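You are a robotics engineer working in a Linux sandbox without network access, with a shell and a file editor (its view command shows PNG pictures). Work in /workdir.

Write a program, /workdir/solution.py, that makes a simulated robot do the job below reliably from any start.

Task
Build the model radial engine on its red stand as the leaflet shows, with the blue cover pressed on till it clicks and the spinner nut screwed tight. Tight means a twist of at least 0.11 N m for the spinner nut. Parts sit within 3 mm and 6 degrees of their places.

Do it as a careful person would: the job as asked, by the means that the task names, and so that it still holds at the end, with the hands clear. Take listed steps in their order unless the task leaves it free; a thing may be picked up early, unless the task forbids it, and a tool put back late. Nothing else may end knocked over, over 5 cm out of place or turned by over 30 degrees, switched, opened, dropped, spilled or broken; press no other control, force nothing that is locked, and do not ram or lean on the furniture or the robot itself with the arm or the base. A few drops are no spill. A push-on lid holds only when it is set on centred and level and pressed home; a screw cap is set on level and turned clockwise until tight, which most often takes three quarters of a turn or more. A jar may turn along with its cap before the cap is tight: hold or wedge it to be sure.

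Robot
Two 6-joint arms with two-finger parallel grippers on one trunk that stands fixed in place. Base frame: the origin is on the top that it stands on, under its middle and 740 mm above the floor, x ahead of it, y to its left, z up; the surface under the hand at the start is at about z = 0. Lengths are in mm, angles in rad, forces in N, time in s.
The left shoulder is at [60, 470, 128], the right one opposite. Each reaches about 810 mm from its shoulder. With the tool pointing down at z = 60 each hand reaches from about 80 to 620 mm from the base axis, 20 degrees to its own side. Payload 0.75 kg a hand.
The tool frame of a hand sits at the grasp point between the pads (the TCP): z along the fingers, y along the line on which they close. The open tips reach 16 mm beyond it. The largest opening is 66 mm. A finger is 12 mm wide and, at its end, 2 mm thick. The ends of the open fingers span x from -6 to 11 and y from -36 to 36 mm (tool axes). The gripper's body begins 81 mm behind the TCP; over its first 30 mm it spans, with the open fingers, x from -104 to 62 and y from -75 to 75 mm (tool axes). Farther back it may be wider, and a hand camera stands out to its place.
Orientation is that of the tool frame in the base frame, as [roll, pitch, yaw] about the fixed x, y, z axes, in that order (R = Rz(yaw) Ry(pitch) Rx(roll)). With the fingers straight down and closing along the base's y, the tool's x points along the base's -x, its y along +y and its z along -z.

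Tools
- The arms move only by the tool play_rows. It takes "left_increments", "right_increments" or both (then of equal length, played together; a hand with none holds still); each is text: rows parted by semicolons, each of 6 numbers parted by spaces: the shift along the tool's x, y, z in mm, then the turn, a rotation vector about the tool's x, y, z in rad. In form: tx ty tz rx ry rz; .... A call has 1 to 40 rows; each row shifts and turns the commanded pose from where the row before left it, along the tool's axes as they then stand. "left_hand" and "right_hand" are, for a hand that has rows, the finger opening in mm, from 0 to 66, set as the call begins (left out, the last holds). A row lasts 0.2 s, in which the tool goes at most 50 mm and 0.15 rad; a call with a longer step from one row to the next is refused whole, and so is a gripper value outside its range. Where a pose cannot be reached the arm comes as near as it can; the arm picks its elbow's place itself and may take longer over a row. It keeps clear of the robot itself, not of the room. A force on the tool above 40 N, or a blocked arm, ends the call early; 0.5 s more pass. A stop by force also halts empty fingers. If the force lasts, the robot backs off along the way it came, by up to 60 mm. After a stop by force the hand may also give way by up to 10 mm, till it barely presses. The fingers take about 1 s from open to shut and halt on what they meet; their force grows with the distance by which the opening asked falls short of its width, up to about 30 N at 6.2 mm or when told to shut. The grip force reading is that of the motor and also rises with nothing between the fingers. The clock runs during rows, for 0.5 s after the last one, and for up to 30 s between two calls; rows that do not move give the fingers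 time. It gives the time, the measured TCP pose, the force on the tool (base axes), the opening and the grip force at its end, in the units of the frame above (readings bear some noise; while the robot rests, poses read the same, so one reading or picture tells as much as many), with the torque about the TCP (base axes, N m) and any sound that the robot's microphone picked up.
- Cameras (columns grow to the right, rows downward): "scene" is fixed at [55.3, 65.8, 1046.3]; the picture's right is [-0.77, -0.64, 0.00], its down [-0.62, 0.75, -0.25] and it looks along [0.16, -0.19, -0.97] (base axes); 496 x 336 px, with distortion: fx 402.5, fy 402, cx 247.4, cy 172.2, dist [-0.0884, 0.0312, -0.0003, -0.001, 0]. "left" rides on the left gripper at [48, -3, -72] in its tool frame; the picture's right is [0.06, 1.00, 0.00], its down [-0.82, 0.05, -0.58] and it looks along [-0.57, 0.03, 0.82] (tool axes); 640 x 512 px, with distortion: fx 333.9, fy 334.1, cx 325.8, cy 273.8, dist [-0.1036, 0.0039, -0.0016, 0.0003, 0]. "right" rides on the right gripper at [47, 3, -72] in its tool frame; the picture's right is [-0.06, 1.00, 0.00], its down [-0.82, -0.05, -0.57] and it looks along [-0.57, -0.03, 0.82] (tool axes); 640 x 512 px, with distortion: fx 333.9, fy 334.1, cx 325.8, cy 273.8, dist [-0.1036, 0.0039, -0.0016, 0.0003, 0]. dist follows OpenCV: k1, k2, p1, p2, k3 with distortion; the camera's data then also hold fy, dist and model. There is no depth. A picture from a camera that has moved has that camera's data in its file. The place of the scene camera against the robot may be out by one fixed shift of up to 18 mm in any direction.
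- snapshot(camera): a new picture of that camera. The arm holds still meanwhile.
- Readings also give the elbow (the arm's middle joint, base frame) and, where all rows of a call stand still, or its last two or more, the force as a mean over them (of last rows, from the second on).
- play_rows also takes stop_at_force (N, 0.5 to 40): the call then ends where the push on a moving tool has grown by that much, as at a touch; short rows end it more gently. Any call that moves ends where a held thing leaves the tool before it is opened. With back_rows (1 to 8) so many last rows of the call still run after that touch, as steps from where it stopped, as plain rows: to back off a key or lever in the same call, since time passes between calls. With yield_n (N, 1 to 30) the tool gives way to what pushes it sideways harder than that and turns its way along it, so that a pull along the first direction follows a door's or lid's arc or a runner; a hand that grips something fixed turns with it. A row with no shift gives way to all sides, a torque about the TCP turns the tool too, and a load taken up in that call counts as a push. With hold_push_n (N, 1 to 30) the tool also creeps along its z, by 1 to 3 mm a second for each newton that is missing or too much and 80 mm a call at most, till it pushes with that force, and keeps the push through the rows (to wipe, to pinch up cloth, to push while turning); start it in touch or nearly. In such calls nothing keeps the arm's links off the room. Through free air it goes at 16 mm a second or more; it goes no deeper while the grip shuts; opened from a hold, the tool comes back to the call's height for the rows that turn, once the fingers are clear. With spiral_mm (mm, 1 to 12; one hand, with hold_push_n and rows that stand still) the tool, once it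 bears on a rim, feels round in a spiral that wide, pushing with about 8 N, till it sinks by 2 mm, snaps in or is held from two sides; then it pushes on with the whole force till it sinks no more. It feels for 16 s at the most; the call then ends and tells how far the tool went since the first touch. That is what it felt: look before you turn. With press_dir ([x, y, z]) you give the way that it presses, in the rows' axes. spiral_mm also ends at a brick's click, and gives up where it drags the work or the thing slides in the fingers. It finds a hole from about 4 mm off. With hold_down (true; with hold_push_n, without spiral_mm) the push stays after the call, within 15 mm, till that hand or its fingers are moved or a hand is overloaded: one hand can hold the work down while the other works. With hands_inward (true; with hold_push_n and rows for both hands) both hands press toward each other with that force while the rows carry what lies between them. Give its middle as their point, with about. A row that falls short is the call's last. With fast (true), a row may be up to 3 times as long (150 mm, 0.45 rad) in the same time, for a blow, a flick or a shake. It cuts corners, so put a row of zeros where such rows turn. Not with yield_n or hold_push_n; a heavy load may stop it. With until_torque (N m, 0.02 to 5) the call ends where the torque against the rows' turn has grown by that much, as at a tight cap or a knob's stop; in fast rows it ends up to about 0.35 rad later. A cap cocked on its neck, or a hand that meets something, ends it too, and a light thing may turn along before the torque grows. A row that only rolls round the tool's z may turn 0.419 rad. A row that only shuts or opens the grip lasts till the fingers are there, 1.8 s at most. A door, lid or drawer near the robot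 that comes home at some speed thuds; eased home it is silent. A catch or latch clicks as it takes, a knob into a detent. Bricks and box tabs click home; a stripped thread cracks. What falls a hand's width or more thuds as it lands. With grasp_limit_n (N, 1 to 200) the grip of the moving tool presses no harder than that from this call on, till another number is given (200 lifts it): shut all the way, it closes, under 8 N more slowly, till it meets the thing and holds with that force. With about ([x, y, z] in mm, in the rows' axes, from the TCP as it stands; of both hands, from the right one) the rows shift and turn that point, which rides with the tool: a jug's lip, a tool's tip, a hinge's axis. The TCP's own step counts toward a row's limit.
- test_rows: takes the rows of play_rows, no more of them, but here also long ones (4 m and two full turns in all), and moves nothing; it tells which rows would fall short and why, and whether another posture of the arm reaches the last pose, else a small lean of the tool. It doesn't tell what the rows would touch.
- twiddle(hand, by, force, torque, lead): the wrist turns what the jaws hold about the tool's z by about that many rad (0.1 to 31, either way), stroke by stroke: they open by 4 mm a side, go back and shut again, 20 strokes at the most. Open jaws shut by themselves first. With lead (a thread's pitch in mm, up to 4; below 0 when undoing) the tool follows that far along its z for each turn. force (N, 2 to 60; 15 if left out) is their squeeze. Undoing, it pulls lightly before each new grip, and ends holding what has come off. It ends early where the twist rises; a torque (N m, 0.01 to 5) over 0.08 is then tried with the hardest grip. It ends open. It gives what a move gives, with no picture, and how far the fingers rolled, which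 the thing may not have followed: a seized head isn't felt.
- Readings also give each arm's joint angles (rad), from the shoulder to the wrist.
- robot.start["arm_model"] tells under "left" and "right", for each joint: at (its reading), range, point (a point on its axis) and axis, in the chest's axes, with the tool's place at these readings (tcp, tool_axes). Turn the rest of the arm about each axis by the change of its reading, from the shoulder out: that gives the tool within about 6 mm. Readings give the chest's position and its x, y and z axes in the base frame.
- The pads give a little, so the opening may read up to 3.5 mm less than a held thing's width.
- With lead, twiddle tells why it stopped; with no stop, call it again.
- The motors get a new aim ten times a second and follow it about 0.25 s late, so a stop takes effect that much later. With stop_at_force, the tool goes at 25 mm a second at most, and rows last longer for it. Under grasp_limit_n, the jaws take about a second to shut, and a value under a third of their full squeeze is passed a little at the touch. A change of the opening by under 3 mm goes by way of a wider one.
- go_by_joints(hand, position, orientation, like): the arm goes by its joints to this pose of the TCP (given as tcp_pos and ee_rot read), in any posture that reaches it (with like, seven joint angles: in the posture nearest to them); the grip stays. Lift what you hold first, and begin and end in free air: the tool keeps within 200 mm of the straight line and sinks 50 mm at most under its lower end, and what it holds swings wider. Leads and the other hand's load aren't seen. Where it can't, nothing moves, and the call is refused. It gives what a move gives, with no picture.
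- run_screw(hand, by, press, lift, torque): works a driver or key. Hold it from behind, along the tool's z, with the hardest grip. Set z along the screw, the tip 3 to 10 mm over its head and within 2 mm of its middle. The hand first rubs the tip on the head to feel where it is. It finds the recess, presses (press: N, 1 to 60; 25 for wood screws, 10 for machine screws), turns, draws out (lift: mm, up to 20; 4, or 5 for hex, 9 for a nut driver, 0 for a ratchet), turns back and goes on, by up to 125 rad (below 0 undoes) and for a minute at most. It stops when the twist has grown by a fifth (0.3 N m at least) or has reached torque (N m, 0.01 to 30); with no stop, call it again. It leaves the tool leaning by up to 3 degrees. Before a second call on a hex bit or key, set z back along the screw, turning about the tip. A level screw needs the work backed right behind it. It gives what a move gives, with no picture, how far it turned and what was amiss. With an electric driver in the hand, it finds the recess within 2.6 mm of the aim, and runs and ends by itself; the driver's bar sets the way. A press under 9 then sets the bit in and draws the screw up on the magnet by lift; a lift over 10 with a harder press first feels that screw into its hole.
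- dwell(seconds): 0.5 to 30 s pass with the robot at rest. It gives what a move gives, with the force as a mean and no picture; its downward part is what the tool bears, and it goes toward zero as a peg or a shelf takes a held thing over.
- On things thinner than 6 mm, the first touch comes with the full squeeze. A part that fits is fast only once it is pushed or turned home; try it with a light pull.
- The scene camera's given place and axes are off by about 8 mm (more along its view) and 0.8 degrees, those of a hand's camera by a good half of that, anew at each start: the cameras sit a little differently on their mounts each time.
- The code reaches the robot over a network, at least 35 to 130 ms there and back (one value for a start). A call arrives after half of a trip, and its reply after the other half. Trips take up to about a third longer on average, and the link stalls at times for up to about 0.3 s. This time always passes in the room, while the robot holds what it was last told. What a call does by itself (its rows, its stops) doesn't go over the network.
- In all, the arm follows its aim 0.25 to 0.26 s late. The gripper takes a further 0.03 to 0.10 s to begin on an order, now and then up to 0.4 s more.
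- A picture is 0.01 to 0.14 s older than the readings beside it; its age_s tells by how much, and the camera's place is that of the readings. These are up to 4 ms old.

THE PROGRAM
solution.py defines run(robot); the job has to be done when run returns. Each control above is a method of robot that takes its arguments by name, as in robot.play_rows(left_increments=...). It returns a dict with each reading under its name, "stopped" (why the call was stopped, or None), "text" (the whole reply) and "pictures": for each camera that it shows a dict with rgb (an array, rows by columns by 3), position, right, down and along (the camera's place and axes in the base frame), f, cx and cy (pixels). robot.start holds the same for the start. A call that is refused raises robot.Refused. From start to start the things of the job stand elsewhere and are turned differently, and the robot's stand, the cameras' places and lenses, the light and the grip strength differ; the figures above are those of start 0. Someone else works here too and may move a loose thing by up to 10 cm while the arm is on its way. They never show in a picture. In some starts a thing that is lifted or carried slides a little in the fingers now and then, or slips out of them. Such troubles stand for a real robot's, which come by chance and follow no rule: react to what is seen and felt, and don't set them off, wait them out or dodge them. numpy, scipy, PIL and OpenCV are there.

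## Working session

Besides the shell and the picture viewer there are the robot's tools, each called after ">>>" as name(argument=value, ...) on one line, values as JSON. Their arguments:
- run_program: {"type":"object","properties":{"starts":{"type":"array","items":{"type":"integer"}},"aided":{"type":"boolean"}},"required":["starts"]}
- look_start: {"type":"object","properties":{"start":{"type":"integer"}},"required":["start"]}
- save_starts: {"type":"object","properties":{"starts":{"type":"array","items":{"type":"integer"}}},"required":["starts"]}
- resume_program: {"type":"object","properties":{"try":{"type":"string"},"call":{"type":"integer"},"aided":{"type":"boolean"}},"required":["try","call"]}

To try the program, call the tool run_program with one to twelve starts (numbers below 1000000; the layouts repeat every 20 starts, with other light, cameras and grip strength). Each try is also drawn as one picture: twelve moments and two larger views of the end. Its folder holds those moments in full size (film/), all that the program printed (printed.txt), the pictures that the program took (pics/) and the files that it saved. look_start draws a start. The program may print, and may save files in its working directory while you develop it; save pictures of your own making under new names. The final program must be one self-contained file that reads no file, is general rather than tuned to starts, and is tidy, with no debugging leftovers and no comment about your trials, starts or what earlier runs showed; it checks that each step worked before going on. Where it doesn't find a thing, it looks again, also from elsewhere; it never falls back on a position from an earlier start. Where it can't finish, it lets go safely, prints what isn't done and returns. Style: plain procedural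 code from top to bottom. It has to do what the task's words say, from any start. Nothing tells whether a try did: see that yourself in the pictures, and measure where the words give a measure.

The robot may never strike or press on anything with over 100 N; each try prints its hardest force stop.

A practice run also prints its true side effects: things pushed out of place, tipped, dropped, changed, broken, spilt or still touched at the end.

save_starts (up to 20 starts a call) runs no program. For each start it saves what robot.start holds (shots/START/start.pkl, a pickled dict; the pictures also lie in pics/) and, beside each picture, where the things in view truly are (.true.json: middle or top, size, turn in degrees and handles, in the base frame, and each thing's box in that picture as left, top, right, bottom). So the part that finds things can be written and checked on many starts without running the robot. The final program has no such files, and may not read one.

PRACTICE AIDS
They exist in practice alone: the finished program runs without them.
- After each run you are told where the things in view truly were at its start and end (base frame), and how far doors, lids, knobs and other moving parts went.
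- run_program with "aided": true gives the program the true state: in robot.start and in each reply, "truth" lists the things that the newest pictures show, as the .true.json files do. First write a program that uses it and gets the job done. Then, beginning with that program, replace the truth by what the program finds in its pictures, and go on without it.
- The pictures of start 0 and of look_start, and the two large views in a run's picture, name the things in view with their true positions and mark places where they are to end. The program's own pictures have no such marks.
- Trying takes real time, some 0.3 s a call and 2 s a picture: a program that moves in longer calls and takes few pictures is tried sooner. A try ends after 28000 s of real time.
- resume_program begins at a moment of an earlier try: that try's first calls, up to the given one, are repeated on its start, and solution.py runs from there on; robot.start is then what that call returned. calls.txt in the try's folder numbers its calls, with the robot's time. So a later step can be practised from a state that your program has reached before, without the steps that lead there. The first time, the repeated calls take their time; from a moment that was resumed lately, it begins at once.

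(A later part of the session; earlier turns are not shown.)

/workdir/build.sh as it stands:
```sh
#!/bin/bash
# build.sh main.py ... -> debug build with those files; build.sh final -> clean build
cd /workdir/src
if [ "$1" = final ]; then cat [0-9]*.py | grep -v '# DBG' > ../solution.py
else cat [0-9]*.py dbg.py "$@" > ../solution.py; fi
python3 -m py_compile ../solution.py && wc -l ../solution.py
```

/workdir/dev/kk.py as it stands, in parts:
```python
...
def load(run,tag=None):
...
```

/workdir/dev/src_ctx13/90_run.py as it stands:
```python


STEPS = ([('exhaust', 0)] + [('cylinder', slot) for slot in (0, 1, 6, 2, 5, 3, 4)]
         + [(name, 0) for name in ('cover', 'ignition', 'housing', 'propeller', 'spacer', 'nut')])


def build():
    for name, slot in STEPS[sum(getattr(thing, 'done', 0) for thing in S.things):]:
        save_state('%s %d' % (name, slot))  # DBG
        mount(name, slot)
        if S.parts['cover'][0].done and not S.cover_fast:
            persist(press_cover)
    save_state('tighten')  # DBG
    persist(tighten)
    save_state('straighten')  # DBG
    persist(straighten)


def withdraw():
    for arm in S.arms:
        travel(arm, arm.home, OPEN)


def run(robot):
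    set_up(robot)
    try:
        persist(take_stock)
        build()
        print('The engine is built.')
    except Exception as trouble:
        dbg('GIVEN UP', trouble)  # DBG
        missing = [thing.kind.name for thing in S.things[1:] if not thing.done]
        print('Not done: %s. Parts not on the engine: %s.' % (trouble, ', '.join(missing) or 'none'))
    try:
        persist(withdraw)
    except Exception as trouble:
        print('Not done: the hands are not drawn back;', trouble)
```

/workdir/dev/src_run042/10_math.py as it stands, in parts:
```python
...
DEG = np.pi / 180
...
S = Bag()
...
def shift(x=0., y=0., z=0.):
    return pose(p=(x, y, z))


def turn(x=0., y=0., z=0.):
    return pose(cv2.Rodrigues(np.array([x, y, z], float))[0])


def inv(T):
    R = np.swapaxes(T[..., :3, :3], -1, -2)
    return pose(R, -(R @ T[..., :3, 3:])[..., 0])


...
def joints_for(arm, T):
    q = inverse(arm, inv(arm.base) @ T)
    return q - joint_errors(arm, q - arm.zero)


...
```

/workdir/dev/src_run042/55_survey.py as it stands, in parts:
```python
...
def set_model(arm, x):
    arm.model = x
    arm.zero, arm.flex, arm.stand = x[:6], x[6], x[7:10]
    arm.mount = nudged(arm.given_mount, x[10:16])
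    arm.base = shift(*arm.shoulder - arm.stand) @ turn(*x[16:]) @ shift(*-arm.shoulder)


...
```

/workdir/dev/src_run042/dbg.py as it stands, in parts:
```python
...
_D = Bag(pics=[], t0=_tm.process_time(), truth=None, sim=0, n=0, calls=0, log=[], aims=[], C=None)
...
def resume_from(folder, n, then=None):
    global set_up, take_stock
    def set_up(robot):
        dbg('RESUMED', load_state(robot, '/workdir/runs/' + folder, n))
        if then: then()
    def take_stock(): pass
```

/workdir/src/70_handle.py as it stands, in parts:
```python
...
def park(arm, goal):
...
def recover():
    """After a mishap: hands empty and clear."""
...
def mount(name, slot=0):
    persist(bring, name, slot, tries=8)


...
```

```bash
cd /workdir; tail -25 runs/041_start235/solution.py; cat src/90_run.py; sed -n 283,299p runs/042_start263/calls.txt; cat src/80_start.py
```

```text
    _D.last = r
    odd = {k: v for k, v in r.items() if not k.startswith(('left_', 'right_', 'chest', 'left joints', 'right joints')) and k not in ('stopped', 'text', 'time_s', 'truth', 'pictures', 'taken')}
    if odd or r['stopped']: dbg('   reply', control, r['stopped'], odd)
    return r
def truth_near(kind, T):
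    if not _D.truth or _D.C is None: return ''
    c = apply(T, kind.middle)
    same = [(np.array(t['centre']) - _D.C, t['yaw'], t['tilt']) for t in _D.truth if t['name'] == kind.name]
    if not same: return 'T:unseen'
    p, yaw, tl = min(same, key=lambda s: norm(s[0] - c))
    eng = [t for t in _D.truth if t['name'] == 'crankcase']
    return 'T:%+.0f %+.0f %+.0f z%d y%d t%d' % (*(p - c), p[2], yaw, tl) + (' E%d %d %d' % (*(np.array(eng[0]['centre']) - _D.C)[:2], eng[0]['yaw'] + 90) if eng else '')
_run = run
def run(robot):
    try: _run(robot)
    finally:
        dbg('END', 'cpu %.0f' % (_tm.process_time() - _D.t0)); flush_pics()
def resume_from(folder, n, then=None):
    global set_up, take_stock
    def set_up(robot):
        dbg('RESUMED', load_state(robot, '/workdir/runs/' + folder, n))
        if then: then()
    def take_stock(): pass
def build(): mount_ring_and_cylinders()
resume_from('039_start235', 275)


def mount_ring_and_cylinders():
    """If the ring is knocked off its brackets on the way, the cylinders over it come off again."""
    ring, cylinders = S.parts['exhaust'][0], S.parts['cylinder']
    for _ in range(3):
        save_state('exhaust')  # DBG
        mount('exhaust')
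        for slot in (0, 1, 6, 2, 5, 3, 4)[sum(thing.done for thing in cylinders):]:
            save_state('cylinder %d' % slot)  # DBG
            mount('cylinder', slot)
        if ring.done:
            return
        print('Trying again: the exhaust ring is off its brackets')
        for thing in cylinders:
            persist(take_off, thing, tries=4)
        persist(look_at_seat, ring, ring.kind.seat)
    raise Trouble('the exhaust ring does not stay on its brackets')


def build():
    mount_ring_and_cylinders()
    for name in ('cover', 'ignition', 'housing', 'propeller', 'spacer', 'nut'):
        save_state(name)  # DBG
        mount(name)
        if not S.cover_fast:
            persist(press_cover)
    save_state('tighten')  # DBG
    persist(tighten)
    save_state('straighten')  # DBG
    persist(straighten)


def withdraw():
    for arm in S.arms:
        travel(arm, arm.home, OPEN)


def run(robot):
    set_up(robot)
    try:
        persist(take_stock)
        build()
        print('The engine is built.')
    except Exception as trouble:
        dbg('GIVEN UP', trouble)  # DBG
        missing = [thing.kind.name for thing in S.things[1:] if not thing.done]
        print('Not done: %s. Parts not on the engine: %s.' % (trouble, ', '.join(missing) or 'none'))
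    try:
        persist(withdraw)
    except Exception as trouble:
        print('Not done: the hands are not drawn back;', trouble)
283 480.6 s play_rows
284 481.7 s dwell
285 481.7 s snapshot
286 488.2 s play_rows
287 489.2 s dwell
288 489.3 s snapshot
289 491.0 s play_rows
290 493.1 s play_rows
291 493.9 s go_by_joints
292 494.7 s go_by_joints
293 496.3 s play_rows
294 498.4 s play_rows
295 500.0 s play_rows
296 501.1 s dwell
297 501.1 s snapshot
298 513.0 s play_rows
299 518.5 s play_rows


# ---------------------------------------------------------------- the job

def lens_of(picture):
    K = np.array([[picture['f'], 0, picture['cx']], [0, picture.get('fy', picture['f']), picture['cy']], [0, 0, 1]], float)
    return Bag(K=K, dist=np.array(picture.get('dist', np.zeros(5)), float), size=np.shape(picture['rgb'])[:2])


def make_world():
    S.kinds = make_kinds()
    teach_handling(S.kinds)
    S.finger, S.body = make_hand()
    S.engine = Bag(kind=S.kinds.crankcase, pose=np.eye(4), held=False)
    S.parts = {name: [Bag(kind=kind, pose=None, last=None, held=False, done=False, parked=0, failed=[])
                      for _ in range(7 if name == 'cylinder' else 1)]
               for name, kind in vars(S.kinds).items() if hasattr(kind, 'seat')}
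    S.things = [S.engine] + sum(S.parts.values(), [])


def set_up(robot):
    S.robot, S.arms, S.cover_fast = robot, [], False
    make_world()
    for name, side in (('left', 1), ('right', -1)):
        picture = robot.start['pictures'][name]
        arm = Bag(name=name, side=side, shoulder=SHOULDER * [1, side, 1], drift=np.zeros(6), band=np.zeros((2, 6)),
                  sightings=[], tips=None, aim_known=False, grip=OPEN, load=None, lens=lens_of(picture),
                  given_mount=inv(read_pose(robot.start, name)) @ camera_pose(picture))
        set_model(arm, MODEL_GUESS)
        arm.home = inverse(arm, shift(250, 410 * side, 260) @ upright(-.3 * side))
        S.arms.append(arm)
    take_readings(robot.start)
    for arm in S.arms:
        arm.aim = arm.q
        steer(arm, arm.home)
```

```bash
cd /workdir; cat > /tmp/res.py <<'E'
def _then():
    f = '/workdir/runs/042_start263/'
    d = _pk.load(open(f + 'k/0297.pkl', 'rb'))
    for t, v in zip(S.things, d['after']): vars(t).update(v)
    arm = S.arms[0]
    arm.q = d['q']; arm.width = d['width']; arm.grip = 0.
    arm.aim = _pk.load(open(f + 'log.pkl', 'rb'))[1][297][0]
    set_model(arm, d['model'])
    arm.drift = joints_for(arm, d['camera'] @ inv(arm.mount)) - d['q']
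    arm.load = [t for t in S.things if t.held][0]
    _D.calls = 297
def build():
    try:
        park(S.arms[0], shift(-140, -30, 23) @ turn(z=-90 * DEG))
    except Trouble as trouble:
        print('Trying again:', trouble)
        recover()
    mount('cylinder', 4)
resume_from('042_start263', 285, _then)
E
./build.sh /tmp/res.py
```

```text
2453 ../solution.py
```

>>> resume_program(try="042_start263", call=297)

```text
start 263: the program ran to its end; ended at 580 s after 40 calls; force stops 0; side effects: none; picture: runs/043_start263/film.png
truly, at the start (base frame, mm): exhaust ring middle [401.0, -196.0, 23.0], turned -90.0 degrees; finned cylinder middle [435.0, 140.0, 25.0], turned -15.0 degrees; finned cylinder middle [458.0, 333.0, 14.0], turned -87.0 degrees; finned cylinder middle [378.0, 246.0, 26.0], turned -134.0 degrees; finned cylinder middle [509.0, 267.0, 14.0], turned 12.0 degrees; finned cylinder middle [177.0, -31.0, 14.0], turned -100.0 degrees; finned cylinder middle [308.0, 168.0, 27.0], turned -35.0 degrees; finned cylinder middle [259.0, 310.0, 14.0], turned -123.0 degrees; ignition ring middle [289.0, -232.0, 23.0], turned -90.0 degrees; gear housing middle [161.0, -203.0, 9.0], turned 51.0 degrees; wooden propeller middle [188.0, 165.0, 13.0], turned -91.0 degrees; hub spacer middle [223.0, -128.0, 22.0], turned -90.0 degrees; blue cover middle [293.0, -136.0, 28.0], turned -90.0 degrees; spinner nut middle [223.0, -184.0, 30.0], turned -90.0 degrees; crankcase middle [373.0, 0.0, 73.0], turned -90.0 degrees; engine project board middle [335.0, 0.0, 13.0], turned -90.0 degrees
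truly, at the end (base frame, mm): exhaust ring middle [373.0, 0.0, 38.0], turned 30.0 degrees; finned cylinder middle [361.0, 52.0, 59.0], turned 103.0 degrees; finned cylinder middle [406.0, 42.0, 59.0], turned 51.0 degrees; finned cylinder middle [325.0, 23.0, 59.0], turned 154.0 degrees; finned cylinder middle [325.0, -23.0, 59.0], turned -154.0 degrees; finned cylinder middle [361.0, -52.0, 59.0], turned -103.0 degrees; finned cylinder middle [407.0, -42.0, 59.0], turned -51.0 degrees; finned cylinder middle [427.0, 0.0, 59.0], turned 0.0 degrees; ignition ring middle [289.0, -232.0, 23.0], turned -90.0 degrees; gear housing middle [161.0, -203.0, 9.0], turned 51.0 degrees; wooden propeller middle [187.0, 165.0, 13.0], turned -91.0 degrees; hub spacer middle [223.0, -128.0, 22.0], turned -90.0 degrees; blue cover middle [293.0, -136.0, 28.0], turned -90.0 degrees; spinner nut middle [223.0, -184.0, 30.0], turned -90.0 degrees; red tape gun middle [369.0, -556.0, 29.0], turned 10.0 degrees; address label middle [360.0, -740.0, 75.0], turned -90.0 degrees
Trying again: the finned cylinder has slid too far in the fingers
The engine is built.
```

```bash
cd /workdir; cat runs/043_start263/dbg.txt | cut -c1-200; ./build.sh final; grep -n -i "dbg\|save_state\|told(\|keep(\|truth\|pickle\|open(\|start [0-9]\|trial\|run [0-9]" solution.py; python3 -m pyflakes solution.py 2>&1 | head; sed -n 1,30p solution.py
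```

```text
[285    0] RESUMED cylinder 4
[300  514]    in hand  (0.5 -0.2 0.0 | 2.6 0.5 3.6) 0.53 0.83 [0.48 0.49] w 21.8 
[302  517]    unsettled [-0.23  0.6  -0.48  0.56 -0.01  0.12]
[308  524]    place finned cylinder (-84.3 85.4 23.0 | -0.3 -0.4 31.8) moved (-4.7 -4.1 -0.0 | -0.3 -0.4 1.8) 0.66 0.85 
[309  527] MOVE left finned cylinder (-84.3 85.4 23.0 | -0.0 -0.0 31.8) seat 0.4 grip (-3.4 0.0 10.5 | 0.0 8.0 0.0)
[312  536]    place finned cylinder (-84.1 85.5 23.1 | -0.1 -0.8 31.9) moved (0.2 0.2 0.1 | -0.1 -0.8 0.1) 0.65 0.92 
[315  541]    at grip [ 0.86  0.15 -0.57]
[316  542]    shut 22.1 33.4
[320  547]    in hand  (-0.1 0.1 0.1 | -1.0 0.7 0.4) 0.52 0.85 [0.48 0.48] w 22.1 
[324  558]    in hand  (-0.0 0.1 -0.1 | -0.2 0.7 0.6) 0.54 0.84 [0.49 0.51] w 22.1 
[324  558]    engine (0.4 0.1 -0.2 | 0.0 -0.0 0.1) 0.58 186 grid [ 0.51 -0.53 -0.18  0.01  0.06  0.07]
[326  560]    lined up 1 [-0.22  0.07]
[326  560]    over gate [ 0.44 -0.46 23.76]
[327  564]    by arm [ 0.28  0.29 11.62]
[329  564]    in hand  (0.2 0.0 -0.3 | 0.7 1.1 0.8) 0.54 0.82 [0.49 0.49] w 22.1 
[329  564]    engine (0.2 0.2 -0.2 | 0.0 0.0 0.1) 0.55 146 grid [ 0.4  -0.17 -0.46 -0.14  0.07  0.03]
[329  564]    gate 18.5 [ 0.23  0.57 11.55]
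[330  567]    down [ 0.4  -0.08  1.71]
[335  573]    engine (0.6 0.2 -0.5 | 0.1 -0.2 0.1) 0.53 220 grid [ 0.46 -0.48 -0.42 -0.09  0.04  0.04]
[335  573]    ON finned cylinder (-0.0 0.1 1.1 | -0.8 3.2 -0.6) 0.62 0.85 [0.57 0.56] 
[335  573]    ring True 0.32 0.32 (-0.1 -0.0 -0.3 | -0.2 -0.8 -0.1)
[337  580] END cpu 13
2317 ../solution.py
889:def in_the_open(kind, X, eye):
907:    i = i[in_the_open(kind, X[i], eye)]
python3.13: No module named pyflakes
"""Build the model radial engine on its red stand, in the leaflet's order.

The arms' readings are some millimetres and degrees out, so each arm is first calibrated on the grid of the cutting mat.
The parts are found by fitting their shapes to the hand cameras' pictures. Each is taken, measured in the fingers, lined up
over its seat and let down, and a picture checks that it sits. Last, the nut is screwed tight and the propeller is lined up.
Lengths are in mm. The work frame has the base frame's axes and its origin on the table under the middle of the stand.
"""
import re
from itertools import product
from types import SimpleNamespace as Bag

import cv2
import numpy as np
from scipy.ndimage import map_coordinates
from scipy.optimize import least_squares
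from scipy.spatial import ConvexHull
from scipy.spatial.transform import Rotation

DEG = np.pi / 180
UP = np.array([0., 0., 1.])
S = Bag()
RANDOM = np.random.default_rng(0)


class Trouble(Exception):
    """A step did not work out."""


class Refusal(Trouble):
    """The robot did not take a call."""
```

```bash
cd /workdir; cat > /tmp/lint.py <<'E'
import ast,builtins,re,collections
src=open('/workdir/solution.py').read(); tree=ast.parse(src)
loads=collections.Counter(n.id for n in ast.walk(tree) if isinstance(n,ast.Name) and isinstance(n.ctx,ast.Load))
top={}
for n in tree.body:
    if isinstance(n,(ast.FunctionDef,ast.ClassDef)): names=[n.name]
    elif isinstance(n,ast.Assign): names=[m.id for t in n.targets for m in ast.walk(t) if isinstance(m,ast.Name)]
    elif isinstance(n,(ast.Import,ast.ImportFrom)): names=[a.asname or a.name for a in n.names]
    else: names=[]
    for k in names:
        if k in top: print('dup',k)
        top[k]=n
print('unused top:',[k for k in top if not loads[k]])
for f in tree.body:
    if isinstance(f,ast.FunctionDef):
        st={m.id for m in ast.walk(f) if isinstance(m,ast.Name) and isinstance(m.ctx,ast.Store)}|{m.arg for m in ast.walk(f) if isinstance(m,ast.arg)}|{m.name for m in ast.walk(f) if isinstance(m,(ast.FunctionDef,ast.ExceptHandler)) and m is not f and m.name}
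        ld={m.id for m in ast.walk(f) if isinstance(m,ast.Name) and isinstance(m.ctx,ast.Load)}
        un=[k for k in st-ld if k!='_']
        nd=[k for k in ld-st if k not in top and not hasattr(builtins,k)]
        if un or nd: print(f.name,'unused',un,'undefined',nd)
sa={m.attr for m in ast.walk(tree) if isinstance(m,ast.Attribute) and isinstance(m.ctx,ast.Store)}|{k.arg for m in ast.walk(tree) if isinstance(m,ast.Call) and getattr(m.func,'id','')=='Bag' for k in m.keywords if k.arg}
la={m.attr for m in ast.walk(tree) if isinstance(m,ast.Attribute) and isinstance(m.ctx,ast.Load)}
print('attrs set, never read:',sorted(sa-la))
print('longest',max(map(len,src.splitlines())))
E
python3 /tmp/lint.py; grep -n '#' solution.py | grep -v '^[0-9]*:# ---'; for f in 25_world 30_camera 40_fit; do grep -v '# DBG' src/$f.py; done
```

```text
unused top: ['run']
attrs set, never read: []
longest 148
358:STIFFNESS = np.array([43, 265, 227, 10, 37, 10]) * 1e3  # N mm a radian
573:RESTS = np.array(  # the board's wooden rests for the parts: middle, half sides, rounding and top
903:    if kind.paints[0] == 'brass':  # seen at a slant, polished walls mirror what is behind them
992:COLOURS = dict(  # log of red over green, of blue over green and of brightness: middle, then spread
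1888:        lean = rise[3:] / rise[2] * (.7 * gate if gate < LAST_STRETCH else 0)  # the shoulder takes it back on the way down
2084:TIGHT, WRIST_DRAG = .11, .05  # N m


# ---------------------------------------------------------------- keeping clear

MAT = 11.
BOARD = np.array([[-178., -280.], [102., 280.]])
LEAFLET_FOOT, LEAFLET_SPAN, LEAFLET_LEAN = 118., 225., 26 * DEG
POLE_RADIUS, POLE_ROOM = 48., 68.
RESTS = np.array(  # the board's wooden rests for the parts: middle, half sides, rounding and top
    [(x, -196, 3.5, 52, 0, 18) for x in (-11.5, 68.5)]
    + [(x, y, 8, 4, 0, 14) for y, xs in ((178, (-73, -11, 51)), (262, (-122, -60, 2, 64))) for x in xs]
    + [(x, y, 0, 0, r, top) for x, y, disc, pin, tip in ((-80, -136, 12.5, 4.5, 26), (-84, -232, 20, 15, 22), (-146, -240, 9, 4.5, 26),
                                                         (-142, 48, 10.5, 3, 26), (-150, -128, 7, 3, 22), (-150, -184, 7, 2, 22))
       for r, top in ((disc, 18), (pin, tip))])


def off_board(X):
    """Signed distance from the board's outline."""
    d = np.abs(X[..., :2] - BOARD.mean(0)) - np.diff(BOARD, axis=0)[0] / 2
    return norm(np.maximum(d, 0)) + np.minimum(d.max(-1), 0)


def above_ground(X):
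    out, up = off_board(X), X[..., 2] - MAT
    return np.minimum(X[..., 2], np.where((out > 0) & (up > 0), np.hypot(out, up), np.maximum(out, up)))


def off_rests(X):
    """Distance from the wooden rests on the board."""
    d, low = np.full(X.shape[:-1], FAR), X[..., 2] < RESTS[:, 5].max() + FAR
    Y = X[low][:, None]
    out = norm(np.maximum(np.abs(Y[..., :2] - RESTS[:, :2]) - RESTS[:, 2:4], 0)) - RESTS[:, 4]
    up = Y[..., 2] - RESTS[:, 5]
    d[low] = np.where((out > 0) & (up > 0), np.hypot(out, up), np.maximum(out - 3 * (out == 0), up)).min(1, initial=FAR)
    return d


def off_furniture(X, stand):
    """Distance from the leaflet behind the board, the robot's pole and the arms' bases."""
    x, y, z = np.moveaxis(X, -1, 0)
    leaflet = np.maximum((LEAFLET_FOOT - x) * np.cos(LEAFLET_LEAN) + z * np.sin(LEAFLET_LEAN), np.abs(y) - LEAFLET_SPAN)
    pole = np.hypot(x + stand[0], y + stand[1]) - POLE_RADIUS + np.clip(z - 50, 0, 12)
    r = np.hypot(x + stand[0] - SHOULDER[0], np.abs(y + stand[1]) - SHOULDER[1])
    return np.minimum.reduce([leaflet, pole, np.maximum(r - 112, z - 86), np.maximum(r - 62, z - 175)])


def off_pole(arm, q):
    """Distance of the arm's long links from the axis of the robot's pole."""
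    way = hinge(q[..., 0] + arm.zero[0], 0, 1)[..., :2, 0]
    return norm(arm.shoulder[:2] + way * np.minimum(-way @ arm.shoulder[:2], 1000 * stretch(q))[..., None])


def off_things(X, but=()):
    """Distance from points to the nearest thing that isn't in a hand."""
    d = np.full(X.shape[:-1], FAR)
    for thing in S.things:
        if thing.pose is not None and not thing.held and not any(thing is other for other in but):
            near = norm(X - thing.pose[:3, 3]) < thing.kind.radius + FAR
            if near.any():
                d[near] = np.minimum(d[near], distance_to(thing.kind, apply(inv(thing.pose), X[near])))
    return d


def on_stand(thing):
    return norm(thing.pose[:2, 3] - S.engine.pose[:2, 3]) < STAND_RADIUS


def fingers(width):
    one = S.finger + [0, width / 2, 0]
    return np.vstack([one, one * [1, -1, 1]])


def off_shaft(T):
    """Distance of the gripper's body from the engine's shaft, which is thin enough to slip between its points."""
    X = apply(inv(T) @ S.engine.pose, np.outer(np.arange(SHAFT_TOP - 3, 70, -8), UP))
    d = np.abs(X[..., None, :] - BODY.mean(2)) - np.diff(BODY)[..., 0] / 2
    return (norm(np.maximum(d, 0)) + np.minimum(d.max(-1), 0)).min((-1, -2)) - 3.5


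def clearance(arm, T, width, load=None, but=()):
    """Least distance of the hand and its load from everything, for each tool pose in T. The ground counts as nearer than it is."""
    points = [fingers(width), S.body]
    if load:
        points.append(apply(load.in_hand, load.kind.skin[::len(load.kind.skin) // 300 + 1]))
    X = apply(T, np.vstack(points))
    height = above_ground(X)
    room = np.minimum.reduce([height, 3 + height / 4, off_rests(X), off_furniture(X, arm.stand), off_things(X, but)])
    return np.minimum(room.min(-1), off_shaft(T))


def within_reach(arm, T, q):
    """Whether the arm is neither stretched, nor folded against itself, nor far over on the other's side, nor at the pole."""
    return (in_range(q) & (q[..., 2] > .6) & (q[..., 2] + .2 * q[..., 4] < 2.85) & (np.abs(q[..., 5]) < 2.75)
            & ((T[..., 1, 3] + arm.stand[1]) * arm.side > -190) & (off_pole(arm, q) > POLE_ROOM))


def free_way(arm, a, b, width, care):
    """Whether the hand stays clear between two postures; near them it may be as close to things as it is there."""
    path = np.array([a] + between(arm, a, b, 12, .1))
    T, pole = tool_at(arm, path), off_pole(arm, path)
    if pole.min() < min(pole[0], pole[-1], POLE_ROOM) - 5:
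        return False
    ends = clearance(arm, T[[0, -1]], width, arm.load)
    moved = np.r_[0, np.cumsum(norm(np.diff(apply(T, [(0, 0, 16), (-80, 0, -90)]), axis=0)).max(1))]
    margin = np.minimum(12 * care, np.minimum(ends[0] + .2 * care * moved, ends[1] + .2 * care * (moved[-1] - moved)) - 1.5)
    return all(np.all(clearance(arm, T[k::4], width, arm.load) >= margin[k::4]) for k in range(min(4, len(T))))


def outlets(arm, q, width, care):
    """A posture, and the roomy ones that it leads to by raising the arm, drawing it in or swinging it aside."""
    steps = np.array([(0, -.05, 0), (0, -.11, 0), (0, -.2, 0), (0, -.35, 0), (0, -.25, .2), (0, -.5, .35), (0, -.75, .5),
                      (0, -.1, -.25), (.15, -.15, 0), (-.15, -.15, 0), (.15, -.05, 0), (-.15, -.05, 0)])
    return [q] + [p for p in q + np.c_[steps, 0 * steps] if np.all(p[1:3] > LOWEST[1:3]) and p[2] < HIGHEST[2]
                  and clearance(arm, tool_at(arm, p), width, arm.load) > 10 * care and free_way(arm, q, p, width, care)]


def route(arm, goal, width):
    """Postures on a free way to goal; None if there is none."""
    if free_way(arm, arm.q, goal, width, 1):
        return [arm.q, goal]
    for care in (1, .4):
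        ways = [[arm.q, a, b, goal] for b, a in product(outlets(arm, goal, width, care), outlets(arm, arm.q, width, care))]
        for way in sorted(ways, key=lambda way: norm(np.diff(way, axis=0)[:, :3]).sum()):
            if free_way(arm, way[1], way[2], width, care):
                return way
    return None


def travel(arm, goal, grip=None):
    """Go through free air to the joint angles of goal."""
    for _ in range(3):
        if not arm.aim_known:
            inch(arm, np.zeros(6))
        stops = route(arm, goal, arm.width if grip is None else max(grip, arm.width))
        if stops is None:
            raise Trouble('no free way for the %s hand' % arm.name)
        pace = (22., .1) if arm.load else (36., .125)
        path = [q for a, b in zip(stops, stops[1:]) if np.any(a != b) for q in between(arm, a, b, *pace)]
        if follow(arm, path or [goal], grip, 1):
            return
    raise Trouble('the %s arm was stopped on its way' % arm.name)


# ---------------------------------------------------------------- pictures and the mat's grid

GRID = np.array([2., 0.])
STAND_RADIUS, STAND_TOP = 70., 23.


def camera_pose(picture):
    u, _, vt = np.linalg.svd(np.array([picture['right'], picture['down'], picture['along']], float).T)
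    return pose(u @ vt, picture['position'])


def project(pic, X, camera=None):
    Y = apply(inv(pic.camera if camera is None else camera), X)
    depth = np.maximum(Y[..., 2], 1e-3)
    x, y = Y[..., 0] / depth, Y[..., 1] / depth
    k1, k2, p1, p2 = pic.dist[:4]
    r2 = np.minimum(x * x + y * y, 3.)
    g = 1 + k1 * r2 + k2 * r2 * r2
    xy = np.stack([x * g + 2 * p1 * x * y + p2 * (r2 + 2 * x * x), y * g + p1 * (r2 + 2 * y * y) + 2 * p2 * x * y], -1)
    return np.clip(xy * np.diag(pic.K)[:2] + pic.K[:2, 2], -5e3, 5e3)


def rays(pic, uv):
    xy = cv2.undistortPointsIter(np.float64(uv).reshape(-1, 1, 2), pic.K, pic.dist, None, None, (3, 20, 1e-7))
    return np.c_[xy.reshape(-1, 2), np.ones(len(xy))]


def sample(image, uv, outside=0):
    """Values of an image at pixel positions of any shape."""
    flat = np.float32(uv).reshape(-1, 2)
    padded = np.pad(flat, ((0, 256 - len(flat) % 256), (0, 0))).reshape(-1, 256, 2)
    values = cv2.remap(image, padded, None, cv2.INTER_LINEAR, borderValue=(outside,) * 4)
    return values.reshape((-1,) + image.shape[2:])[:len(flat)].reshape(uv.shape[:-1] + image.shape[2:])


def green(pic):
    """Mask of the mat's colour."""
    r, g, b = cv2.split(cv2.GaussianBlur(np.float32(pic.rgb), (0, 0), 1.5) + 4)
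    return np.float32((g > 1.22 * r) & (g > 1.04 * b) & (b > .55 * g) & (g > 16))


def grid_lines(pic):
    """Rays to points on the mat's lines, and the normals of the planes through camera and line."""
    G = cv2.GaussianBlur(np.log(pic.rgb @ np.float32([.4, .35, .25]) + 8), (0, 0), 1.1)
    gx, gy = cv2.Sobel(G, -1, 1, 0, scale=1 / 8), cv2.Sobel(G, -1, 0, 1, scale=1 / 8)
    xx, xy, yy = [cv2.GaussianBlur(cv2.Sobel(G, -1, a, b, scale=1 / 4), (0, 0), .6) for a, b in ((2, 0), (1, 1), (0, 2))]
    spread = np.hypot((xx - yy) / 2, xy)
    ridge = spread - (xx + yy) / 2
    a = .5 * np.arctan2(-2 * xy, yy - xx)
    nx, ny = np.cos(a), np.sin(a)
    t = (gx * nx + gy * ny) / np.maximum(ridge, 1e-6)
    ok = (cv2.erode(green(pic), np.ones((7, 7))) > 0) & (np.abs(t) < .55) & (ridge > 0) & (spread > .33 * ridge)
    if ok.sum() < 300:
        return None
    ok &= ridge > max(np.percentile(ridge[ok], 45), .004)
    v, u = [i[::ok.sum() // 3500 + 1] for i in np.nonzero(ok)]
    if len(u) < 150:
        return None
    c2, s2 = [cv2.GaussianBlur(m * spread * (ridge > 0), (0, 0), 2.2)[v, u] for m in (yy - xx, -2 * xy)]
    a = .5 * np.arctan2(s2, c2)
    uv = np.c_[u + (t * nx)[v, u], v + (t * ny)[v, u]]
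    r = rays(pic, uv)
    return r, unit(np.cross(r, rays(pic, uv + np.c_[-np.sin(a), np.cos(a)])))


def lock_on_grid(r, axis, camera, span):
    """Fit the camera so that each ray meets a line of the 10 mm grid, from a small patch outwards."""
    index, height = np.arange(len(r)), camera[2, 3] - MAT
    D = r @ camera[:3, :3].T
    G = D[:, :2] / -D[:, 2:]
    away = norm(G - G[np.argmin(norm(G - np.median(G, 0)))]) * height
    patch = max(np.percentile(away, 20), 25)
    near = np.exp(-(away / patch) ** 2)
    heights = height + np.arange(-span, span + .1)
    Z = np.array([np.exp(.2j * np.pi * np.outer(heights, G[axis == a, a])) @ near[axis == a] for a in (0, 1)])
    best = np.argmax(np.abs(Z).sum(0))
    first = T = pose(camera[:3, :3], np.r_[GRID - np.angle(Z[:, best]) * 5 / np.pi, heights[best] + MAT])
    for grow, soft in zip((.8, .8, 1, 1.2, 1.5, 2, 2.5, 3.5, 5, 9, 9, 9), (2, 1.5, 1.5, 1.5, 1.5, 1.2, 1.2, 1, .8, .6, .5, .4)):
        D = r @ T[:3, :3].T
        depth = (MAT - T[2, 3]) / np.minimum(D[:, 2], -.05)
        V = D * depth[:, None]
        e = wrap(T[axis, 3] + V[index, axis] - GRID[axis], 10)
        A = np.eye(3)[axis]
        A[:, 2] = -V[index, axis] / V[:, 2]
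        J = np.c_[A, np.cross(V, A)]
        blur = norm(A) * depth / 150
        W = np.exp(-(away / patch / grow) ** 2) / (1 + (e / soft / np.maximum(blur, .8)) ** 2) ** 2 / blur ** 2
        P = np.diag([.01, .01, .01, 1e4, 1e4, 1e4]) / grow ** 2
        H = (J.T * W) @ J + P
        T = nudged(T, -np.linalg.solve(H, (J.T * W) @ e + P @ difference(T, first)))
    T[:2, 3] += 10 * np.round((camera - T)[:2, 3] / 10)
    return Bag(camera=T, share=np.mean(np.abs(e) < np.clip(.5 * blur, .5, 1.2)), weight=H / .6 ** 2)


def camera_from_grid(pic, rough):
    """Camera pose from the mat's lines, but for whole squares; None where they don't tell it."""
    lines = grid_lines(pic)
    if lines is None:
        return None
    r, normals = lines
    T = pic.camera
    for soft in (.15, .1, .06, .05, .04, .04, 0) if rough else (0,):
        N = normals @ T[:3, :3].T
        along = (np.abs(N[:, 1]) < np.abs(N[:, 0])).astype(int)
        e = N[np.arange(len(N)), along]
        if soft:
            J, W = np.cross(N, np.eye(3)[along]), 1 / (1 + (e / soft) ** 2) ** 2
            w = np.linalg.solve((J.T * W) @ J + .3 * np.eye(3), (J.T * W) @ e + .3 * difference(T, pic.camera)[3:])
            T = nudged(T, np.r_[0, 0, 0, -w])
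    keep = (np.abs(e) < .17) & (r @ T[2, :3] < -.3)
    if min(np.sum(keep & (along == 0)), np.sum(keep & (along == 1))) < 80:
        return None
    best = None
    for w in [np.zeros(3)] + (list(np.r_[np.eye(3), -np.eye(3)] * .03) if rough else []):
        fit = lock_on_grid(r[keep], 1 - along[keep], nudged(T, np.r_[0, 0, 0, w]), 35 if rough else 4)
        best = fit if best is None or fit.share > best.share else best
        if best.share > .8:
            break
    return best if best.share > .62 else None


def squares_off(pic, camera, reach):
    """By how many mm, in whole squares, the mat lies off along x and y, and how plainly; below 0 if it fits nowhere."""
    x, y = np.mgrid[-211.25 - reach:140 + reach:2.5, -311.25 - reach:312 + reach:2.5]
    X = np.stack([x, y, np.full(x.shape, MAT)], -1)
    to, uv = camera[:3, 3] - X, project(pic, X, camera)
    votes = (sample(green(pic), uv) - .5) * (sample(pic.free, uv) > 0) * (unit(to)[..., 2] > .5)
    behind_stand = np.minimum(norm(X[..., :2]), norm((X + to * (STAND_TOP - MAT - 2) / to[..., 2:])[..., :2])) < STAND_RADIUS
    cut = slice(int(reach / 2.5), -int(reach / 2.5))
    mat = ((off_board(X) < 0) & ~behind_stand)[cut, cut]
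    score = cv2.matchTemplate(np.float32(votes), np.float32(mat), cv2.TM_CCORR)[::4, ::4]
    best = np.array(np.unravel_index(score.argmax(), score.shape))
    leads = np.array([np.diff(np.sort(score.max(axis))[-2:])[0] for axis in (1, 0)])
    squares = (best * 10. - reach) * (leads > 10)
    stray = np.sum((votes > 0) & (off_board(X - np.r_[squares, 0]) > 4)) / (np.sum(votes > 0) + 1)
    return squares, leads * (stray < .008) - (stray >= .008)


def past_fingers(arm, width):
    """Mask of the pixels that the fingers leave free."""
    free = np.ones(arm.lens.size, np.uint8)
    for points in np.split(fingers(width), 2):
        points = points[apply(inv(arm.mount), points)[:, 2] > 8]
        cv2.fillConvexPoly(free, cv2.convexHull(np.int32(project(arm.lens, points, arm.mount))), 0)
    return cv2.erode(free, np.ones((7, 7)))


def snapshot(arm):
    """A picture of a hand's camera, placed by the arm's model."""
    call('dwell', seconds=.5)
    picture = call('snapshot', camera=arm.name)['pictures'][arm.name]
    pic = Bag(rgb=np.uint8(picture['rgb']), K=arm.lens.K, dist=arm.lens.dist, q=arm.q, width=arm.width)
    place_by_model(arm, pic)
    return pic


def place_by_model(arm, pic):
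    arm.drift = np.zeros(6)
    pic.camera, pic.mount, pic.free = tool_at(arm, pic.q) @ arm.mount, arm.mount, past_fingers(arm, pic.width)


def place_by_grid(arm, pic):
    """Correct a picture's camera pose by the grid, and with it the arm's model nearby."""
    fit = camera_from_grid(pic, False)
    if fit:
        d = difference(fit.camera, pic.camera)
        d = np.linalg.solve(fit.weight + np.diag(1 / np.array([1, 1, 1, .004, .004, .004]) ** 2), fit.weight @ d)
        if norm(d[:3]) < 4.5 and norm(d[3:]) < 1.5 * DEG:
            pic.camera = nudged(pic.camera, d)
            arm.drift = np.clip(joints_for(arm, pic.camera @ inv(arm.mount)) - pic.q, -.06, .06)


def look(arm):
    pic = snapshot(arm)
    place_by_grid(arm, pic)
    develop(arm, pic)
    return pic


# ---------------------------------------------------------------- fitting shapes to pictures

def in_the_open(kind, X, eye):
    """Which points this shape does not hide from the eye; all in the shape's frame."""
    steps = np.r_[1.2:8:.9, 8:min(2 * kind.radius, 110):1.8]
    return distance_to(kind, X[:, None] + unit(eye - X)[:, None] * steps[:, None]).min(1) > -.35


def outline(kind, eye, count):
    """Points on the edges that show from eye, and for each the way across it, square to the line of sight."""
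    X, along, a, b = np.moveaxis(kind.edges, 1, 0)
    ray = unit(eye - X)
    fa, fb = np.sum(a * ray, 1), np.sum(b * ray, 1)
    across = np.cross(along, ray)
    sharp = np.sum(a * b, 1) < .8
    shows = (fa * fb <= 0) | (sharp & (np.minimum(fa, fb) > .12))
    if kind.paints[0] == 'brass':  # seen at a slant, polished walls mirror what is behind them
        shows = np.where(sharp, np.maximum(fa, fb) > .35, shows)
    i = np.nonzero(shows & (norm(across) > .35))[0]
    i = i[np.linspace(0, len(i) - 1, min(len(i), int(1.5 * count))).astype(int)]
    i = i[in_the_open(kind, X[i], eye)]
    return X[i], unit(across[i]) * np.sign(np.sum(across[i] * (a + b)[i], 1))[:, None]


def unobstructed(pic, X, thing, among):
    """Which points lie in the picture, hidden neither by the fingers nor by other things."""
    eye = pic.camera[:3, 3]
    shown = sample(pic.free, project(pic, X)) > 0
    if thing.held:
        in_picture = sample(pic.names + 1, project(pic, X)) > 0
        shown |= in_picture & (np.abs(apply(pic.mount @ inv(pic.camera), X)[:, 1]) < pic.width / 2 - .3)
    for other in among:
        if other is not thing and other.pose is not None:
            Y, e = apply(inv(other.pose), X), apply(inv(other.pose), eye)
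            ray = unit(e - Y)
            t = np.maximum(-np.sum(Y * ray, 1), 0)
            i = np.nonzero(shown & (norm(Y + ray * t[:, None]) < other.kind.radius))[0]
            steps = np.maximum(t[i, None] + np.arange(-other.kind.radius, other.kind.radius, 2), 2)
            shown[i] = distance_to(other.kind, Y[i, None] + ray[i, None] * steps[..., None]).min(1, initial=FAR) > 0
    return shown


def edge_profiles(thing, T, pic, reach, count, among):
    """For points of the outline: how strong an edge the picture has at each half pixel across it."""
    eye = pic.camera[:3, 3]
    X, across = outline(thing.kind, apply(inv(T), eye), count)
    X, across = apply(T, X), across @ T[:3, :3].T
    shown = unobstructed(pic, X, thing, among)
    X, across = X[shown], across[shown]
    uv = project(pic, X)
    step = project(pic, X + .1 * across) - uv
    along = unit(project(pic, X + .1 * np.cross(across, unit(eye - X))) - uv)
    normal = along[:, ::-1] * [1, -1]
    size = np.sum(step * normal, 1) * 10
    at = uv[:, None] + normal[:, None] * np.arange(-reach - 1, reach + 1.1, .5)[:, None]
    values = sum(sample(pic.tones, at + along[:, None] * side) for side in (-1.5, 0, 1.5)) / 3
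    inside = np.all((at > 2) & (at < np.array(pic.free.shape[::-1]) - 3), -1)
    change = norm(values[:, 3:-1] - values[:, 1:-3]) * inside[:, 2:-2] / (values.mean((1, 2))[:, None] + 20)
    return X, across / np.maximum(np.abs(size), .01)[:, None], np.where((size < 0)[:, None], change[:, ::-1], change)


def edge_peaks(change):
    """Where each profile has its edges, to a fraction of a pixel, and how much each counts."""
    before, here, after = change[:, :-2], change[:, 1:-1], change[:, 2:]
    bulge = np.maximum(2 * here - before - after, 1e-6)
    places = (np.arange(here.shape[1]) - here.shape[1] // 2 + np.clip((after - before) / bulge / 2, -.5, .5)) / 2
    strength = np.maximum(here - .025, 0)
    return places, (here >= before) & (here > after), strength / (strength + .15) * here / (change.max(1, keepdims=True) + .02)


def fit_shape(thing, T, pictures, prior, stages=(7, 4, 2.5), count=260, among=None, riders=()):
    """The pose near T at which the outline of the thing, and of those that ride on it, lies on edges.
    prior(T) gives further residuals."""
    for reach in stages:
        shapes = [(thing, T, count)] + [(rider, T @ inv(thing.pose) @ rider.pose, count // 6) for rider in riders]
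        lines = [edge_profiles(one, U, pic, np.ceil(reach), n, S.things if among is None else among)
                 for one, U, n in shapes for pic in pictures]
        X, across, change = [np.concatenate(parts) for parts in zip(*lines)]
        if len(X) < 12:
            return Bag(pose=T, match=0., points=0, weight=np.zeros((6, 6)))
        places, peak, strength = edge_peaks(change)
        J = np.c_[across, np.cross(X - T[:3, 3], across)] / np.sum(across ** 2, 1)[:, None]
        r = prior(T)
        P = np.array([prior(nudged(T, d)) - r for d in np.eye(6) * 1e-4]).T * 1e4
        d = np.zeros(6)
        for width in np.geomspace(.5 * reach, max(.18 * reach, .6), 8):
            off = places - (J @ d)[:, None]
            pull = peak * strength * np.exp(-.5 * (off / width) ** 2)
            total = pull.sum(1)
            W = total / (total + .08) / (4 * width ** 2)
            H = (J.T * W) @ J + P.T @ P
            d += np.linalg.solve(H, (J.T * W) @ (np.sum(pull * off, 1) / (total + 1e-9)) - P.T @ (r + P @ d))
        T = nudged(T, d)
    return Bag(pose=T, match=np.mean(total / (total + .15)), points=len(X), weight=H)


def near(T, mm, degrees, axes=np.eye(4)):
    """A prior that ties a pose to T, within so much along and about the given axes."""
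    scale = np.r_[np.broadcast_to(mm, 3), np.broadcast_to(degrees, 3) * DEG]
    return lambda U: (difference(U, T).reshape(2, 3) @ axes[:3, :3]).ravel() / scale
```

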